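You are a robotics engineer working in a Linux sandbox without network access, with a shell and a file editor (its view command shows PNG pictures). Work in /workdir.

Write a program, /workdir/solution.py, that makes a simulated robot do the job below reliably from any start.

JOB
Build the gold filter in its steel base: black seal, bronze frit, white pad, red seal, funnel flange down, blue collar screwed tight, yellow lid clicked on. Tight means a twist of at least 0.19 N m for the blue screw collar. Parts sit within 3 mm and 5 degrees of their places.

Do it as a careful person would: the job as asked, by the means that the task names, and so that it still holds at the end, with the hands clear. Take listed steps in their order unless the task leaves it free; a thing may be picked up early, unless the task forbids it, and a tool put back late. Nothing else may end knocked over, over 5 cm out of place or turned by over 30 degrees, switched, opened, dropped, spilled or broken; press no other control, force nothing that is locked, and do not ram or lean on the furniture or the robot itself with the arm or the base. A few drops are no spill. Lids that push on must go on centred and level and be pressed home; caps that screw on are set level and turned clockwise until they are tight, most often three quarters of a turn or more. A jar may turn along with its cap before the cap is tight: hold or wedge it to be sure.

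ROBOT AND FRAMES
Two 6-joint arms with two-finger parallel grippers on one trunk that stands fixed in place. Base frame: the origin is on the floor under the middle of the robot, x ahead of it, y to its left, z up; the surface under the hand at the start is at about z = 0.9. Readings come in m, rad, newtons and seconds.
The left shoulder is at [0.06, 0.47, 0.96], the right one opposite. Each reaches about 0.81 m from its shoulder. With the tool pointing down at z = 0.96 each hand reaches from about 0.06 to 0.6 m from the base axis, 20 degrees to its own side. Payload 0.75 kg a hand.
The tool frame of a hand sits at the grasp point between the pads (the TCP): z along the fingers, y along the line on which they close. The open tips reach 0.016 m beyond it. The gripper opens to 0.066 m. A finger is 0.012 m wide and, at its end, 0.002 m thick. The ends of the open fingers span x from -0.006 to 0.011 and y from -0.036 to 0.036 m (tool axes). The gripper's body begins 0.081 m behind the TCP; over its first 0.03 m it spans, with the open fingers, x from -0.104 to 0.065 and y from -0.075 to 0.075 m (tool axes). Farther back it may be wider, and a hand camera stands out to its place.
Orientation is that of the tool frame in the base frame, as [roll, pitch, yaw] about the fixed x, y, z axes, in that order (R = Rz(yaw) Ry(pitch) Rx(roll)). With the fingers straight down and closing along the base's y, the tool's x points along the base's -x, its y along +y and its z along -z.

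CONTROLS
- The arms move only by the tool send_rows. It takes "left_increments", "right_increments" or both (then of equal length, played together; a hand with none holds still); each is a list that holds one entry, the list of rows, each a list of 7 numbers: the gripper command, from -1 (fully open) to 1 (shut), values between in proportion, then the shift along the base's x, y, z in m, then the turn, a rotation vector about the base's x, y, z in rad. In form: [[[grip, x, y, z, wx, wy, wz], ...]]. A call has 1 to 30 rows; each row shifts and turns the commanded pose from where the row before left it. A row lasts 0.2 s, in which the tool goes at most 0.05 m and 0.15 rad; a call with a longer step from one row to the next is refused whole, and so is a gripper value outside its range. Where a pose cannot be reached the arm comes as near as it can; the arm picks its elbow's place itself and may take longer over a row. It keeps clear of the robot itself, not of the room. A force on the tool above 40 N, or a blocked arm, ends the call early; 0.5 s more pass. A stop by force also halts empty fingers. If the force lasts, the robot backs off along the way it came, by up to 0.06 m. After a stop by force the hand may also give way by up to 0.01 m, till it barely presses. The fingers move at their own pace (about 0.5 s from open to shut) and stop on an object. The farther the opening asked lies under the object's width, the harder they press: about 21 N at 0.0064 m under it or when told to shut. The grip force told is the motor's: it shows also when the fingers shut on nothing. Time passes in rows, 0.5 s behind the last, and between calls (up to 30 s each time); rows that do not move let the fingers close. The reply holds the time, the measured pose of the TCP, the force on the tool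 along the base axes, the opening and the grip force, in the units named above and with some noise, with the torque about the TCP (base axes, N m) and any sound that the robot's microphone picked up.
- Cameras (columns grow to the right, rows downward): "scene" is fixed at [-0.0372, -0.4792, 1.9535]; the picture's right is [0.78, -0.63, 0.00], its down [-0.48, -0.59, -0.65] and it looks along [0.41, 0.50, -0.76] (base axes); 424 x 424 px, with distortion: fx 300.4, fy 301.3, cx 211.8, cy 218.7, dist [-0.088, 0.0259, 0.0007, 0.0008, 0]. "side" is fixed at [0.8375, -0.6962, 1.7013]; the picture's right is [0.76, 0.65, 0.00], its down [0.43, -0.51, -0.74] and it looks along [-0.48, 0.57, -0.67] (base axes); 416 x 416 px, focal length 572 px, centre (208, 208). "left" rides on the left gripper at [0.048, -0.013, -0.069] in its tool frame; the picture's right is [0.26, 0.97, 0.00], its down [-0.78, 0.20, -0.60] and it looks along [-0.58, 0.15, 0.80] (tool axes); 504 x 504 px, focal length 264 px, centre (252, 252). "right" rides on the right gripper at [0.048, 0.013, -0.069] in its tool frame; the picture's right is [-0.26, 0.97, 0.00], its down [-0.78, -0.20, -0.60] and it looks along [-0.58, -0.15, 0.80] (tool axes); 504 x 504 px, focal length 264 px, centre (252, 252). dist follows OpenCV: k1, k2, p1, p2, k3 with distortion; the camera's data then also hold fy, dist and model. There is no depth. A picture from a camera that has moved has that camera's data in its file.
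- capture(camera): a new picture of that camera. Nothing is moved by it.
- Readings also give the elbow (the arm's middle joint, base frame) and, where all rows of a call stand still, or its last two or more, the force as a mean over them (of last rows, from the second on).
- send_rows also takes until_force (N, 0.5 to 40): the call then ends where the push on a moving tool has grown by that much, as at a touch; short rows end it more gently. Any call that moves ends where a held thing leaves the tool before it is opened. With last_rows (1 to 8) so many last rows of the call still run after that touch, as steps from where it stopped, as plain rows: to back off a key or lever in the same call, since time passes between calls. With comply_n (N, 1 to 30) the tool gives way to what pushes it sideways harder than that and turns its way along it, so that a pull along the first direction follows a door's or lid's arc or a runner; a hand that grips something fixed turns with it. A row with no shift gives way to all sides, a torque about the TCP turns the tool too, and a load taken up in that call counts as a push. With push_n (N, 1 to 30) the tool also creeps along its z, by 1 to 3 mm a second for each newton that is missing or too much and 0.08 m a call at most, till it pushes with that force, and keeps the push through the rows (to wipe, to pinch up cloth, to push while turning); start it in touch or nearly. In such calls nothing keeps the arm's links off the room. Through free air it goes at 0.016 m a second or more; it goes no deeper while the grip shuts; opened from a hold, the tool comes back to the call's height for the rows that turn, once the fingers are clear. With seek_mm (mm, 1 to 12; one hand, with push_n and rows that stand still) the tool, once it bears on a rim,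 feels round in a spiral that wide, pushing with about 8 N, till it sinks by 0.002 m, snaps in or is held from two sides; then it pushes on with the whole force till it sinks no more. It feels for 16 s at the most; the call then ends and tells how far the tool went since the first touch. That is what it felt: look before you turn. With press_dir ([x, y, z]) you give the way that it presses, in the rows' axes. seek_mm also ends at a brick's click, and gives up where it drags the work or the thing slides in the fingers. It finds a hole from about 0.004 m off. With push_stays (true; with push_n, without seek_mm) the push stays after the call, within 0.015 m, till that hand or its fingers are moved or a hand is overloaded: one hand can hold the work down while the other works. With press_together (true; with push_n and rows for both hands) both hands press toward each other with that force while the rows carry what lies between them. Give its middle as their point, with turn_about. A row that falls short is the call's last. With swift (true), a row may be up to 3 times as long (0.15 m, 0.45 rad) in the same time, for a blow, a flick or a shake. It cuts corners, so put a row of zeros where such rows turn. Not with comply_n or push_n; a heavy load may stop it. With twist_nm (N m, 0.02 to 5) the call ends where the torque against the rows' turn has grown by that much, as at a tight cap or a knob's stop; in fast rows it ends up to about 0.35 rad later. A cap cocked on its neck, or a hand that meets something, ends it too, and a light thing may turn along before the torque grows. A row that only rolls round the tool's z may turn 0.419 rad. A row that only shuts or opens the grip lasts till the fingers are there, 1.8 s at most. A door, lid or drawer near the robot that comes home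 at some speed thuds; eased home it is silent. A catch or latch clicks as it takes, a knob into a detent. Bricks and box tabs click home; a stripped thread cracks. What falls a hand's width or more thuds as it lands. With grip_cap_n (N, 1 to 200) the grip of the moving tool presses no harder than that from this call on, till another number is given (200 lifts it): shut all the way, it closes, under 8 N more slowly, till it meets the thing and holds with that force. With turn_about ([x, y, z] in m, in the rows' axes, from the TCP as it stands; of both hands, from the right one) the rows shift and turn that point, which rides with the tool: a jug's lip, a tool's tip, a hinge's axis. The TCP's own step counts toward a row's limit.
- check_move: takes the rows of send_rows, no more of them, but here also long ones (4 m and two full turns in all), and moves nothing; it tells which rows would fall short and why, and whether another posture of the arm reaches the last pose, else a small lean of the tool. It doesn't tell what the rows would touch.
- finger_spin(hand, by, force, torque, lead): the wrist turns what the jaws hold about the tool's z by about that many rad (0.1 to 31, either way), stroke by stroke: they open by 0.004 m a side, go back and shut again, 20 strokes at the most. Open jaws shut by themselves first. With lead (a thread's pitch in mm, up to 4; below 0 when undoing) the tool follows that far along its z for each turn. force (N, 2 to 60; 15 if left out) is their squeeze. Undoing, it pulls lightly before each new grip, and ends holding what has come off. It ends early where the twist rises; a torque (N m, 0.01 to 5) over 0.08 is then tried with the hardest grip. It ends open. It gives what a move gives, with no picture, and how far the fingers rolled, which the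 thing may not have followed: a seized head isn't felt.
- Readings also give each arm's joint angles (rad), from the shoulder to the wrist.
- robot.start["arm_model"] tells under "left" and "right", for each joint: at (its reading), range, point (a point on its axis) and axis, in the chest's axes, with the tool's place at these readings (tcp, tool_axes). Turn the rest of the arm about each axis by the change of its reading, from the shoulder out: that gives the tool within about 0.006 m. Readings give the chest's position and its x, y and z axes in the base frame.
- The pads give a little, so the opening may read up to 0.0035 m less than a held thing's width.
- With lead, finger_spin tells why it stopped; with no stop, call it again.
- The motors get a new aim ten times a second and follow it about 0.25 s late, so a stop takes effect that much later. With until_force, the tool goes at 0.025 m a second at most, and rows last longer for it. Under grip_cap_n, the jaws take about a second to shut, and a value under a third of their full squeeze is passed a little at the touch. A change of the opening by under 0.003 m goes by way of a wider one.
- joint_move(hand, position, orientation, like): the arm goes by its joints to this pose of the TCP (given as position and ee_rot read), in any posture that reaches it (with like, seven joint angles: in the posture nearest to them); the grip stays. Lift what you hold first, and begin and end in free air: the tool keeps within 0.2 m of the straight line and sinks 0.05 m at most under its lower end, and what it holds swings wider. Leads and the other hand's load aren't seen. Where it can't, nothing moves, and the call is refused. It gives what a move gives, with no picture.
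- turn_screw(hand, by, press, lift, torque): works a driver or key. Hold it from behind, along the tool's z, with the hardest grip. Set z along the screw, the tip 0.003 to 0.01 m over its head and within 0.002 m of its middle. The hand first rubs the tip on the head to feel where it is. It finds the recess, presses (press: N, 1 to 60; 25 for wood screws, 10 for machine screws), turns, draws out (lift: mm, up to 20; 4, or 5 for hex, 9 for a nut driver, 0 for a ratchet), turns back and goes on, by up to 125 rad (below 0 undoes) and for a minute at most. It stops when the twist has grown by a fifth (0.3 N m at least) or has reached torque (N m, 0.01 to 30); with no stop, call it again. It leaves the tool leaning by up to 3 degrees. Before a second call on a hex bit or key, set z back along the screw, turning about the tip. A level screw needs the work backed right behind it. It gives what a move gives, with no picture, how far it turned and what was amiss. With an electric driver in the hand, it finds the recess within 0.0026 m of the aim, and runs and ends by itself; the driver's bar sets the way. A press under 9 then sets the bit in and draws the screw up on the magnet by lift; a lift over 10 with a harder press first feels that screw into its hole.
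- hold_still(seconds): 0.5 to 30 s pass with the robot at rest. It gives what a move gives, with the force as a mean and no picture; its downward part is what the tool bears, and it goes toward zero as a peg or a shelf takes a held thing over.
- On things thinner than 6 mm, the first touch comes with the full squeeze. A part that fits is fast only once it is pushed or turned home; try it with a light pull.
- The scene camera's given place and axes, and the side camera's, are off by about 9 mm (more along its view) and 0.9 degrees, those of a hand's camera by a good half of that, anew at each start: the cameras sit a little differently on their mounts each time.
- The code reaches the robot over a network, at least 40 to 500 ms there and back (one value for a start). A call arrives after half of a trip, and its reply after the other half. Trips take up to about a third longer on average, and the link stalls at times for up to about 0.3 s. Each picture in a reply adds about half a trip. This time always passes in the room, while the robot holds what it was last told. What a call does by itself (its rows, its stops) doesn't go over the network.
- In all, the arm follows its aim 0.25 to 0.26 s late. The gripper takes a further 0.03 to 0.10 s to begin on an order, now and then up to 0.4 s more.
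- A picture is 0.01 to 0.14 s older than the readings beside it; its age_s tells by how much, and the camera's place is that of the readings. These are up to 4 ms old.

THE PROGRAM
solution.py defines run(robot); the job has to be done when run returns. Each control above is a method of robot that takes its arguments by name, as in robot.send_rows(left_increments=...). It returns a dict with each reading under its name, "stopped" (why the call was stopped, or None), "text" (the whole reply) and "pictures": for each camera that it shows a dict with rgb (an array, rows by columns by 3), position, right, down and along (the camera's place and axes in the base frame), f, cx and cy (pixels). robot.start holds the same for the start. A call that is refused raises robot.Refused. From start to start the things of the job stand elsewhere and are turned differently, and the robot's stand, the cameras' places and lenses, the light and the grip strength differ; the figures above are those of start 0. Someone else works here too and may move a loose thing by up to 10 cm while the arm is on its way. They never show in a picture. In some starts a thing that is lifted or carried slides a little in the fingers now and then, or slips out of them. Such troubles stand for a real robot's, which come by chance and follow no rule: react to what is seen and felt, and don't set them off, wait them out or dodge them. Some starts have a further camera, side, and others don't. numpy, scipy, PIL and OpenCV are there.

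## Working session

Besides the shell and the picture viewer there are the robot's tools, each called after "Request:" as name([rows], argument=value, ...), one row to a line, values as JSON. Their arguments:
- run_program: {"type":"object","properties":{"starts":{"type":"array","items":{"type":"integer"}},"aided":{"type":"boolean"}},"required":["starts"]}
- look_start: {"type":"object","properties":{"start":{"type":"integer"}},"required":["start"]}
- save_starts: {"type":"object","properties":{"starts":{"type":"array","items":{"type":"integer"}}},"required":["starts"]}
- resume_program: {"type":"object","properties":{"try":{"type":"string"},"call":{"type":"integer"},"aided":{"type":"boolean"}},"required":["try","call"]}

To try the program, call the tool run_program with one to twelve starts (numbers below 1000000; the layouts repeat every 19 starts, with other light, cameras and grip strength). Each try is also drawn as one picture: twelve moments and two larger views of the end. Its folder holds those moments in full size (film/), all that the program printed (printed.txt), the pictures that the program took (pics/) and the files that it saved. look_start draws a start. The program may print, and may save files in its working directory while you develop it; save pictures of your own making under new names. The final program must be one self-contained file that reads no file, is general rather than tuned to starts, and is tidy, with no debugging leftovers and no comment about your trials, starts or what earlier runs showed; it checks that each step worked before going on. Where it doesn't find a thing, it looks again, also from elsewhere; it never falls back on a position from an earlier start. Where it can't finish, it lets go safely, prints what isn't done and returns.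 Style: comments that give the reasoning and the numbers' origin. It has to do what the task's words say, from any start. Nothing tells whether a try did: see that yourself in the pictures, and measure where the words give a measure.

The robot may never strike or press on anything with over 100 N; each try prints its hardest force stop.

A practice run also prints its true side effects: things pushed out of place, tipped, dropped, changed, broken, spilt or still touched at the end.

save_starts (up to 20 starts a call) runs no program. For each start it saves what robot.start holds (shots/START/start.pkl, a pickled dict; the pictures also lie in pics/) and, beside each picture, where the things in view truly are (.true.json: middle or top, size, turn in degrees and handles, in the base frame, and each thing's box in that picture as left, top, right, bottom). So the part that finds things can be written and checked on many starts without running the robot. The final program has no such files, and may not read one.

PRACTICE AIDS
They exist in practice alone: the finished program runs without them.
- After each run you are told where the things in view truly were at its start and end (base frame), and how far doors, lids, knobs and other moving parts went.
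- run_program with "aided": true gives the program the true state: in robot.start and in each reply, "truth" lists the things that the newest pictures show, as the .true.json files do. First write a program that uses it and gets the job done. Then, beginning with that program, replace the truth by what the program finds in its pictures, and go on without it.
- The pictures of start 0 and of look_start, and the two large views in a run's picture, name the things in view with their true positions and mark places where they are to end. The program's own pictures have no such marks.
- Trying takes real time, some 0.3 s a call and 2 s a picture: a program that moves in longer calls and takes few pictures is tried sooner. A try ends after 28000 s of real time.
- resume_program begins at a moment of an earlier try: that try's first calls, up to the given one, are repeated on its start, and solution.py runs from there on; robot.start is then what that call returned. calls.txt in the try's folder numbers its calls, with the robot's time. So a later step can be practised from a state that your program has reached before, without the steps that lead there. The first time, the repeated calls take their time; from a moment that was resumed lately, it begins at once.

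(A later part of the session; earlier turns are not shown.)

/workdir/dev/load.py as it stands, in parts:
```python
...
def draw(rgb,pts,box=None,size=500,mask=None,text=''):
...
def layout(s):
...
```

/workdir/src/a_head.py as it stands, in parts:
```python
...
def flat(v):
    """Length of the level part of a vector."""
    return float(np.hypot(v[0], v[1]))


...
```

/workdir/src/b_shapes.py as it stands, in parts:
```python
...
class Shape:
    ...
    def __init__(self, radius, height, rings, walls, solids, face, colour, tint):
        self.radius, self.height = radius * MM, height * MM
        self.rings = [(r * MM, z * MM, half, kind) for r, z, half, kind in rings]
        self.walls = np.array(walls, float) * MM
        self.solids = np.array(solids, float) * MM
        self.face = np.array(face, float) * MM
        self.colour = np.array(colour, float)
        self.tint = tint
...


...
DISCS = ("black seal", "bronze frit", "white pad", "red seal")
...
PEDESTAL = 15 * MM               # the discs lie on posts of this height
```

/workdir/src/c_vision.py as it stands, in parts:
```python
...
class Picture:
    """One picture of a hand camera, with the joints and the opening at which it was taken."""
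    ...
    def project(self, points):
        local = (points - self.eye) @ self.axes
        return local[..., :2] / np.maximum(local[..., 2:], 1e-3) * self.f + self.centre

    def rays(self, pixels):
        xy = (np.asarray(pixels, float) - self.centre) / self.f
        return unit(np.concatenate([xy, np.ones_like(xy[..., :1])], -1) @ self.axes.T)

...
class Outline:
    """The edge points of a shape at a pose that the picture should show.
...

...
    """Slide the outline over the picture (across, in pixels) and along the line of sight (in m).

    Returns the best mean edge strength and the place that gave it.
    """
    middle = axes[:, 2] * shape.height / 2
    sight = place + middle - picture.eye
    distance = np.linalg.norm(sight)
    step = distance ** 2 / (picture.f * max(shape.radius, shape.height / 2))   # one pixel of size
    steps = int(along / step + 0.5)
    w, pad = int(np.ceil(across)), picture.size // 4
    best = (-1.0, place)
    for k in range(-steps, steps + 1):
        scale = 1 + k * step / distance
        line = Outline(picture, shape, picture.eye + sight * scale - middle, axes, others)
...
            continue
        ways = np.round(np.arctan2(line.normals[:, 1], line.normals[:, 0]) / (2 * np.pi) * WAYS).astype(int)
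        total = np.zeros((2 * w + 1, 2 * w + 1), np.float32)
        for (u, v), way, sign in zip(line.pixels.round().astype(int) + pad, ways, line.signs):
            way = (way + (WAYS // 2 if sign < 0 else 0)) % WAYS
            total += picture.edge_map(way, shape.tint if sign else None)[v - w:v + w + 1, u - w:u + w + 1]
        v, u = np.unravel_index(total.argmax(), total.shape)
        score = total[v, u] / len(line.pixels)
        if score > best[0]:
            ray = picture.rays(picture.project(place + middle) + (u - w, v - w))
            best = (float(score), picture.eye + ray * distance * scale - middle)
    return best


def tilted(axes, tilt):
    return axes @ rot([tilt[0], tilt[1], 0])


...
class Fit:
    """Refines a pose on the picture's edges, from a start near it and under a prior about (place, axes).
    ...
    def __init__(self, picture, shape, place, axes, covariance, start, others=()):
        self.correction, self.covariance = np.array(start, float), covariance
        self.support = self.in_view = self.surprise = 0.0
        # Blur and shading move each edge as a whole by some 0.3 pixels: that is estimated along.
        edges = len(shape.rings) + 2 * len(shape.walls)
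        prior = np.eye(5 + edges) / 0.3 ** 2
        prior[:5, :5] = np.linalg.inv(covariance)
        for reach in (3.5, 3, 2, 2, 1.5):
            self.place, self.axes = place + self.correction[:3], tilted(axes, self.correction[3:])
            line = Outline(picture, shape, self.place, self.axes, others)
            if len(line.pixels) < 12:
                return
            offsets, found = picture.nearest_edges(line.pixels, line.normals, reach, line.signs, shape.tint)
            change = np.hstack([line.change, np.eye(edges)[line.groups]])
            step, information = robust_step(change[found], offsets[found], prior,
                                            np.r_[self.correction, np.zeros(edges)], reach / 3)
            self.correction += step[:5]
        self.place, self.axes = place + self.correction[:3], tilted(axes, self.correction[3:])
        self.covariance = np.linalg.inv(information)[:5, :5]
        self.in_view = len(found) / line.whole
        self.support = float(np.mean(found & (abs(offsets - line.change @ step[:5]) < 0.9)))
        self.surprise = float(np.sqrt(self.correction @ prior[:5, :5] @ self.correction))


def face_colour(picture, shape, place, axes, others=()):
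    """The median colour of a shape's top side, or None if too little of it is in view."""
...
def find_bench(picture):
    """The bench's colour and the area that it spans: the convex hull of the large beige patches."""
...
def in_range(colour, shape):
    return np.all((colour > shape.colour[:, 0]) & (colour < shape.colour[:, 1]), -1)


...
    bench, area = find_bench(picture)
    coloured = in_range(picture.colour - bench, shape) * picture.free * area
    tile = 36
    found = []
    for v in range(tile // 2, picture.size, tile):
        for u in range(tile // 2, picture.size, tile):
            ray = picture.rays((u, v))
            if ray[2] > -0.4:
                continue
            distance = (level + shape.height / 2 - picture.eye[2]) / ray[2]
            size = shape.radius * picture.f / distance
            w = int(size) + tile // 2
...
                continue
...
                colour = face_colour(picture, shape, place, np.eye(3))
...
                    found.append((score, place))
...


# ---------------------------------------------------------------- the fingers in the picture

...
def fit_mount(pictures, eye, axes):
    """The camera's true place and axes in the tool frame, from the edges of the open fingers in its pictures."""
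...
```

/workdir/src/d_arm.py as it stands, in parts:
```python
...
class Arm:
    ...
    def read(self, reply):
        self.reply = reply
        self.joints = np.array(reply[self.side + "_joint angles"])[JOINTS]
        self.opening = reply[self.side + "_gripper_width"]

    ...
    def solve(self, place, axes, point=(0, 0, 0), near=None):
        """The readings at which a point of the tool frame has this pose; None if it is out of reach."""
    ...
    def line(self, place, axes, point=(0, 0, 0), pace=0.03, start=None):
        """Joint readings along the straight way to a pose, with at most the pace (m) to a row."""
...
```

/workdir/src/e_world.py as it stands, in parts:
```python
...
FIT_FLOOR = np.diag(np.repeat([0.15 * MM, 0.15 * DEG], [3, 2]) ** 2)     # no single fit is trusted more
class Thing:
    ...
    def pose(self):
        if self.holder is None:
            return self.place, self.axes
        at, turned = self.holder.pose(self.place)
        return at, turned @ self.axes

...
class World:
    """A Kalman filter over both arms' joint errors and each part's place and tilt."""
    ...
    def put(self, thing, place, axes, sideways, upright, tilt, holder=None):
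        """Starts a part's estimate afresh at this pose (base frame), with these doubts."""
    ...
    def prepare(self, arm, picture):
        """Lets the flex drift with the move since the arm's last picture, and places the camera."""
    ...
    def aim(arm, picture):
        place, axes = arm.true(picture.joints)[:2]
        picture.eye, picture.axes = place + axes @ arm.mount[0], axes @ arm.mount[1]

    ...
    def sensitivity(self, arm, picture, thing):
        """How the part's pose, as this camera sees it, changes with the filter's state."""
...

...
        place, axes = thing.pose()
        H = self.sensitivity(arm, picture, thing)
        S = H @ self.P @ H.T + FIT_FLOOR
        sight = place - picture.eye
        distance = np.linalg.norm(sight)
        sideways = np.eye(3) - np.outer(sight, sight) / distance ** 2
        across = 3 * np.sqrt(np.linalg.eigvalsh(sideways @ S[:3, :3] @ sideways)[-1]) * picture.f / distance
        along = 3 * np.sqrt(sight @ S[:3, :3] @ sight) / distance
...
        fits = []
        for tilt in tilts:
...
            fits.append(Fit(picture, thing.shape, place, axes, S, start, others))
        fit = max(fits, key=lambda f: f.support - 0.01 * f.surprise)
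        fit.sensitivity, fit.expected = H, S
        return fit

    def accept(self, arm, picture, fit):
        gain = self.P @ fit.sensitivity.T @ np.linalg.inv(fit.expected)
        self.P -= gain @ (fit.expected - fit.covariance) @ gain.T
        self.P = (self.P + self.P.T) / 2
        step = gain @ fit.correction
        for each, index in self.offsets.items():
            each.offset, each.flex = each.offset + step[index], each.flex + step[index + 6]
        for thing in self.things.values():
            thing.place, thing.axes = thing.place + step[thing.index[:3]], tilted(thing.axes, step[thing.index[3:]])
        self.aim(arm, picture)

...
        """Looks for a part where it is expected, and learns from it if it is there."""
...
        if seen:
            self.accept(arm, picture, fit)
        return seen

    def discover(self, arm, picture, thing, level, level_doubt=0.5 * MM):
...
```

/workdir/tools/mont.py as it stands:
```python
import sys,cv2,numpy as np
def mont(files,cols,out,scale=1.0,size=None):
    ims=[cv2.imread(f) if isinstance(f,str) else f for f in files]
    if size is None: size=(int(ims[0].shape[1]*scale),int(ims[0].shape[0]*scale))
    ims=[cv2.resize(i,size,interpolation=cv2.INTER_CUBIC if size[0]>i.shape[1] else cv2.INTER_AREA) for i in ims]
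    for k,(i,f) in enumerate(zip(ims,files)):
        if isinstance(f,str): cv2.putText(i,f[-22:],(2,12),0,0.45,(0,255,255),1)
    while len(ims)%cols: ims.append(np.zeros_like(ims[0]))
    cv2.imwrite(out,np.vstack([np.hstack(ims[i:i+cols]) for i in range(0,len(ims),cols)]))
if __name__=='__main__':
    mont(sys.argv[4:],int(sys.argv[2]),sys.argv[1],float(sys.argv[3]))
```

View /workdir/view/a.png

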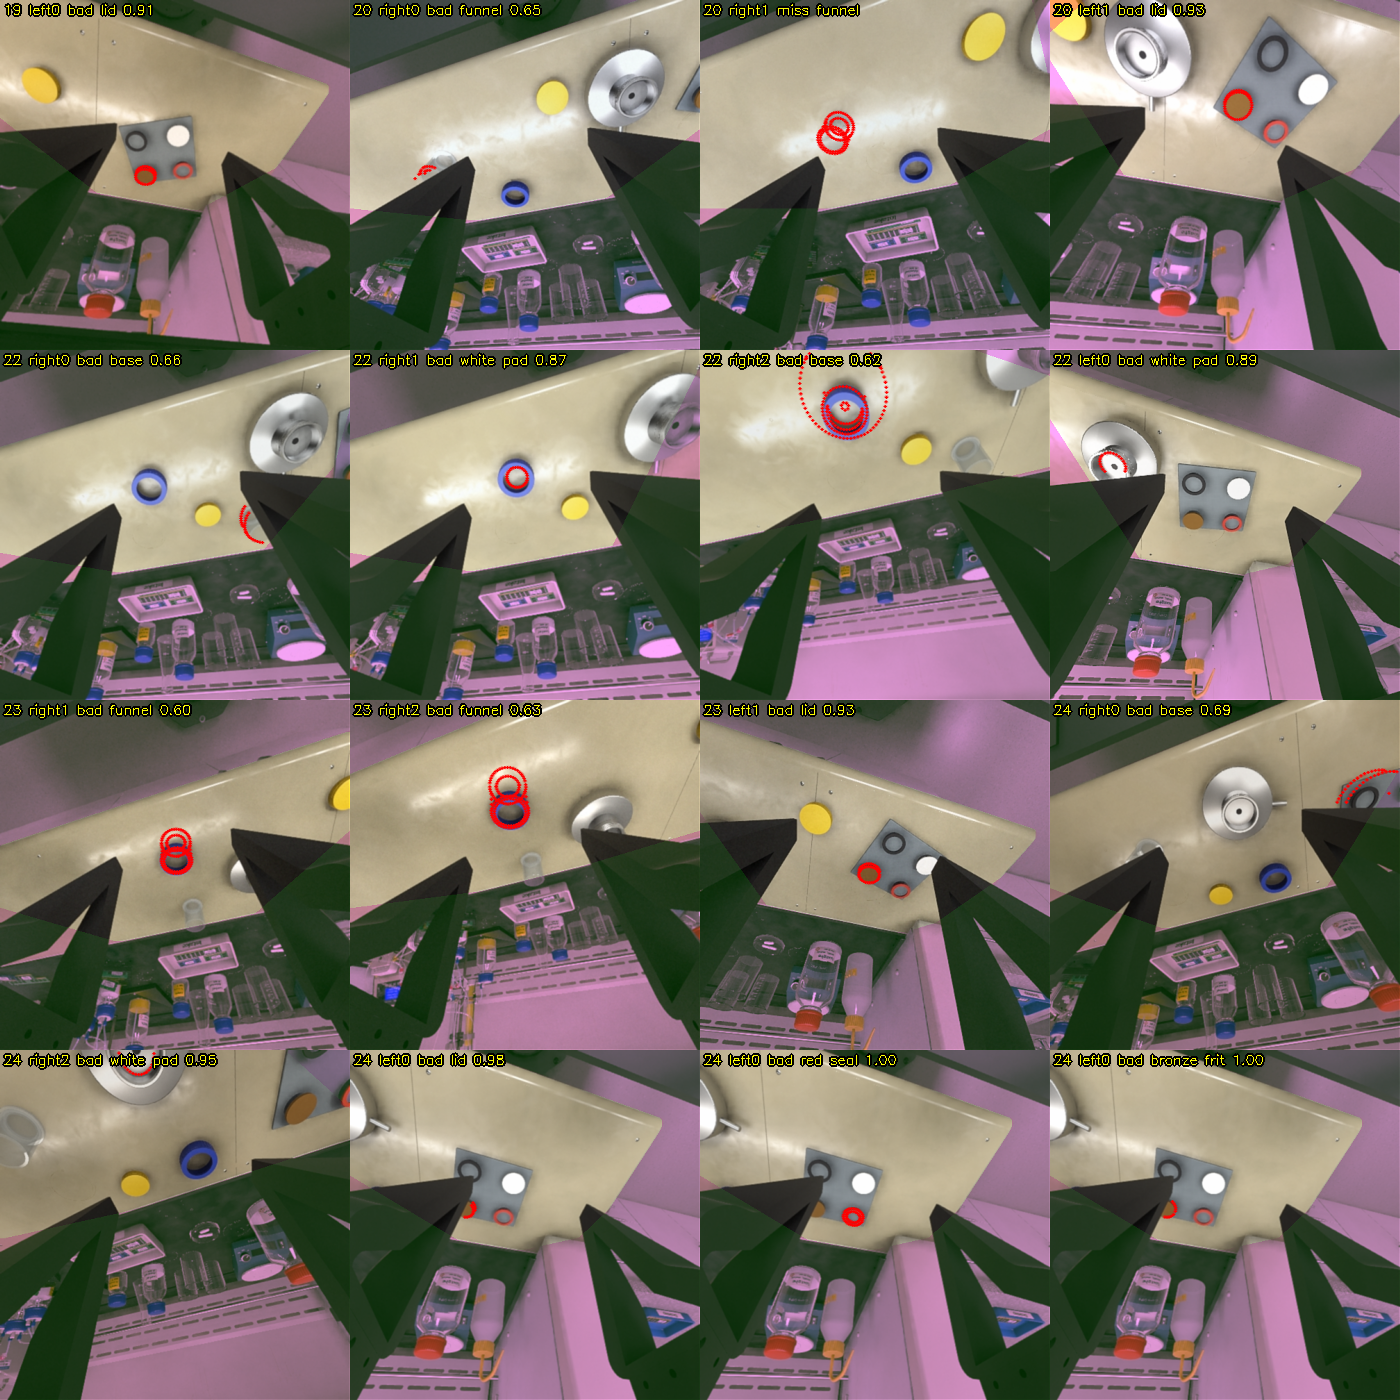

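```bash
cd /workdir; python - <<'E'
s=open('src/e_world.py').read()
i=s.index('    def measure(')
s=s[:i]+'''    def measure(self, arm, picture, thing, tilts=((0, 0),), hint=None):
        """The best fit of a part near its expected pose, or near a hinted place. The filter is left as it is."""
        place, axes = thing.pose()
        H = self.sensitivity(arm, picture, thing)
        S = H @ self.P @ H.T + FIT_FLOOR
        sight = place - picture.eye
        distance = np.linalg.norm(sight)
        sideways = np.eye(3) - np.outer(sight, sight) / distance ** 2
        across = 3 * np.sqrt(np.linalg.eigvalsh(sideways @ S[:3, :3] @ sideways)[-1]) * picture.f / distance
        along = 3 * np.sqrt(sight @ S[:3, :3] @ sight) / distance
        others = self.others(thing) if hint is None else ()
        fits = []
        for tilt in tilts:
            best = hint if hint is not None else search(picture, thing.shape, place, tilted(axes, tilt),
                                                        np.clip(across, 3, 45), min(along, 0.12 * distance), others)[1]
            start = np.r_[best - place, tilt + S[3:, :3] @ np.linalg.solve(S[:3, :3], best - place)]
            fits.append(Fit(picture, thing.shape, place, axes, S, start, others))
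        fit = max(fits, key=lambda f: f.support - 0.01 * f.surprise)
        fit.sensitivity, fit.expected = H, S
        return fit

    def accept(self, arm, picture, fit):
        gain = self.P @ fit.sensitivity.T @ np.linalg.inv(fit.expected)
        self.P -= gain @ (fit.expected - fit.covariance) @ gain.T
        self.P = (self.P + self.P.T) / 2
        step = gain @ fit.correction
        for each, index in self.offsets.items():
            each.offset, each.flex = each.offset + step[index], each.flex + step[index + 6]
        for thing in self.things.values():
            thing.place, thing.axes = thing.place + step[thing.index[:3]], tilted(thing.axes, step[thing.index[3:]])
        self.aim(arm, picture)

    def track(self, arm, picture, thing, in_view=0.35, **options):
        """Looks for a part where it is expected, and learns from it if it is there."""
        fit = self.measure(arm, picture, thing, **options)
        seen = fit.in_view > in_view and fit.support > thing.shape.support and fit.surprise < 6
        if seen:
            self.accept(arm, picture, fit)
        return seen

    def discover(self, arm, picture, thing, level, level_doubt=0.5 * MM):
        """Looks for a part all over the picture, standing at this level."""
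        # The base's well or the collar's hole can pass for a part that has no colour of its own.
        taken = [other for other in self.things.values() if other.known and other is not thing
                 and other.holder is None and thing.name not in COLOURFUL]
        for place in candidates(picture, thing.shape, level)[:4]:
            ray = place - picture.eye
            standing = picture.eye + ray * (level - picture.eye[2]) / ray[2]
            if any(flat(standing - other.place) < 0.8 * (thing.shape.radius + other.shape.radius) for other in taken):
                continue
            was_known = thing.known
            if not was_known:
                self.put(thing, standing, np.eye(3), 0.01, level_doubt, 0.2 * DEG)
            if self.track(arm, picture, thing, 0.7, hint=place):
                return True
            thing.known = was_known
        return False

'''
open('src/e_world.py','w').write(s)
s=open('src/c_vision.py').read()
i=s.index('def candidates'); j=s.index('# ---------------------------------------------------------------- the fingers')
s=s[:i]+'''def candidates(picture, shape, level):
    """Places on the bench, at about this level, where a shape's outline and colour show: best first."""
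    bench, area = find_bench(picture)
    coloured = in_range(picture.colour - bench, shape) * picture.free * area
    tile = 36
    found = []
    for v in range(tile // 2, picture.size, tile):
        for u in range(tile // 2, picture.size, tile):
            ray = picture.rays((u, v))
            if ray[2] > -0.4:
                continue
            distance = (level + shape.height / 2 - picture.eye[2]) / ray[2]
            size = shape.radius * picture.f / distance
            w = int(size) + tile // 2
            if coloured[max(v - w, 0):v + w, max(u - w, 0):u + w].sum() < 0.4 * size ** 2:
                continue
            # An arm that has seen nothing yet may misjudge the distance by a tenth.
            score, place = search(picture, shape, picture.eye + ray * distance - UP * shape.height / 2, np.eye(3),
                                  tile // 2 + 1, 0.1 * distance, in_view=0.5)
            if score > 0.6 * shape.likeness:
                score, place = search(picture, shape, place, np.eye(3), 3, 0.04 * distance, in_view=0.7)
                colour = face_colour(picture, shape, place, np.eye(3))
                foot = np.clip(picture.project(place), 0, picture.size - 1).astype(int)
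                if score > shape.likeness and colour is not None and in_range(colour - bench, shape) and area[foot[1], foot[0]]:
                    found.append((score, place))
    return [place for _, place in sorted(found, key=lambda item: -item[0])]


'''+s[j:]
s=s.replace("def search(picture, shape, place, axes, across, along, others=()):","def search(picture, shape, place, axes, across, along, others=(), in_view=0.0):")
s=s.replace('''        if len(line.pixels) < 12:
            continue
        ways''','''        if len(line.pixels) < max(12, in_view * line.whole):
            continue
        ways''')
open('src/c_vision.py','w').write(s)
s=open('src/b_shapes.py').read()
s=s.replace("self.support, self.likeness = 0.6, 0.4","self.support, self.likeness = (0.6, 0.6) if height > 30 else (0.6, 0.88)")
s=s.replace('PEDESTAL =','COLOURFUL = ("collar", "red seal", "bronze frit", "lid")\nPEDESTAL =')
open('src/b_shapes.py','w').write(s)
E
cat > /tmp/t2.py <<'E'
exec(open('/workdir/dev/load.py').read())
class R: pass
import collections
ORD=COLOURFUL+('black seal','base','white pad','funnel')
stats=collections.defaultdict(list); ims=[]
def do(s,start,pics):
    r=R(); r.start=start; T=layout(s)
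    A={k:Arm(r,k) for k in ('right','left')}; W=World(list(A.values())); t0=time.time()
    for side,a in A.items():
        P=[Picture(r.start['pictures'][side],a.joints,a.opening)]
        for e in pics:
            if e['kind']=='pic' and e['side']==side: a.read(e['r']); P.append(Picture(e['pic'],a.joints,a.opening))
        a.mount=fit_mount(P,*a.mount)
        for ip,p in enumerate(P):
            W.prepare(a,p)
            for n in ORD:
                th=W.things[n]; lev=BENCH+(PEDESTAL if n in DISCS else 0)
                if (th.known and W.track(a,p,th,0.7)) or W.discover(a,p,th,lev):
                    c=face_colour(p,th.shape,th.place,th.axes)
                    if n in T and flat(th.place-T[n])>0.05: ims.append(draw(p.rgb,[Outline(p,th.shape,th.place,np.eye(3)).pixels],box=(252,252,504),size=350,text=f'{s} {side}{ip} bad {n}'))
                    elif c is not None: stats[n].append(c-find_bench(p)[0])
    if pics: print(s,round(time.time()-t0),{n[:5]:(((th.place-T[n])*1000).round().astype(int).tolist()[:2] if th.known and n in T else th.known) for n,th in W.things.items()},np.degrees(A['left'].offset).round(1))
for s in range(19,29):
    log=pickle.load(open(f'runs/008_start{s}/log.pkl','rb')); do(s,log[0]['start'],log)
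for s in range(19): do(s,pickle.load(open(f'shots/{s}/start.pkl','rb')),[])
for k in sorted(stats):
    v=np.array(stats[k]); print(k,len(v),v.min(0).round(2),np.median(v,0).round(2),v.max(0).round(2))
print(len(ims)); 
if ims: mont(ims[:8],4,'view/a.png')
E
python /tmp/t2.py
```

```text
19 7 {'black': [3, -1], 'bronz': [5, -1], 'white': [3, -1], 'red s': [3, -1], 'base': [6, -1], 'funne': [5, -3], 'colla': [5, -2], 'lid': [4, -2]} [-0.2  0.1 -0.2 -0.5  0.4  0.7]
20 8 {'black': [1, 2], 'bronz': [2, 2], 'white': [1, 3], 'red s': [2, 3], 'base': [1, 0], 'funne': [-2, -3], 'colla': [-1, -3], 'lid': [-1, -2]} [ 1.1 -1.6  1.8 -1.3 -2.3 -2.2]
21 8 {'black': [-6, 4], 'bronz': [-6, 5], 'white': [-7, 4], 'red s': [-7, 6], 'base': [8, -8], 'funne': [0, -7], 'colla': [-5, -5], 'lid': [0, -16]} [ 3.4 -0.4  0.7 -5.3 -1.1 -0.4]
22 9 {'black': [-1, -4], 'bronz': [1, -5], 'white': [0, -3], 'red s': [1, -4], 'base': [-3, -5], 'funne': [-1, -8], 'colla': [-8, -7], 'lid': [-6, -9]} [ 0.7  0.1 -0.2 -2.1  0.5  1.2]
23 7 {'black': [-1, 0], 'bronz': [1, -1], 'white': [1, 1], 'red s': [3, -1], 'base': False, 'funne': [14, -6], 'colla': [11, -4], 'lid': [-3, -1]} [ 1.6 -0.6  0.9 -1.3 -1.5  1.1]
24 7 {'black': [2, -2], 'bronz': [2, -3], 'white': [2, -2], 'red s': [2, -2], 'base': [2, -2], 'funne': [1, -5], 'colla': [0, -3], 'lid': [1, -5]} [ 0.8 -0.   0.1 -2.5 -0.3  0.5]
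25 7 {'black': [4, -1], 'bronz': [6, -1], 'white': [4, 1], 'red s': [6, 1], 'base': [2, -2], 'funne': [2, -1], 'colla': [2, -3], 'lid': [-1, 0]} [ 1.  -0.7  0.3 -0.2 -1.5  1.7]
26 7 {'black': [2, 1], 'bronz': [4, 2], 'white': [1, 3], 'red s': [3, 3], 'base': [1, 3], 'funne': [5, 3], 'colla': [-1, 0], 'lid': [4, 2]} [-0.1 -0.6  0.4  0.2 -0.2 -0.4]
27 5 {'black': [13, -1], 'bronz': [14, -3], 'white': [14, -1], 'red s': [16, -2], 'base': [11, -4], 'funne': [8, -4], 'colla': [11, -6], 'lid': [5, -5]} [-2.3  0.6 -1.3  1.4  0.4 -1.2]
28 7 {'black': [5, 8], 'bronz': [7, 8], 'white': [6, 9], 'red s': [7, 9], 'base': False, 'funne': [6, 6], 'colla': [5, 9], 'lid': [5, 7]} [-0.7 -1.4  1.1  2.1 -2.  -1.8]
base 33 [-0.26 -0.06 -0.2 ] [-0.   -0.06 -0.19] [ 0.32 -0.04 -0.16]
black seal 52 [-1.12 -0.09 -0.25] [-0.96 -0.06 -0.22] [-0.88 -0.04 -0.19]
bronze frit 46 [-0.75  0.23  0.52] [-0.6   0.25  0.55] [-0.49  0.26  0.57]
collar 42 [-0.59 -0.37 -1.19] [-0.43 -0.27 -1.02] [-0.14 -0.17 -0.76]
funnel 40 [-0.14 -0.07 -0.19] [-0.02 -0.06 -0.16] [ 0.13 -0.05 -0.15]
lid 42 [-0.26 -0.01  0.47] [-0.09  0.08  0.95] [0.07 0.12 1.25]
red seal 47 [-0.53  0.6   0.22] [-0.44  0.71  0.29] [-0.36  0.84  0.39]
white pad 46 [ 0.19 -0.11 -0.3 ] [ 0.36 -0.06 -0.18] [ 0.46 -0.02 -0.13]
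0
```

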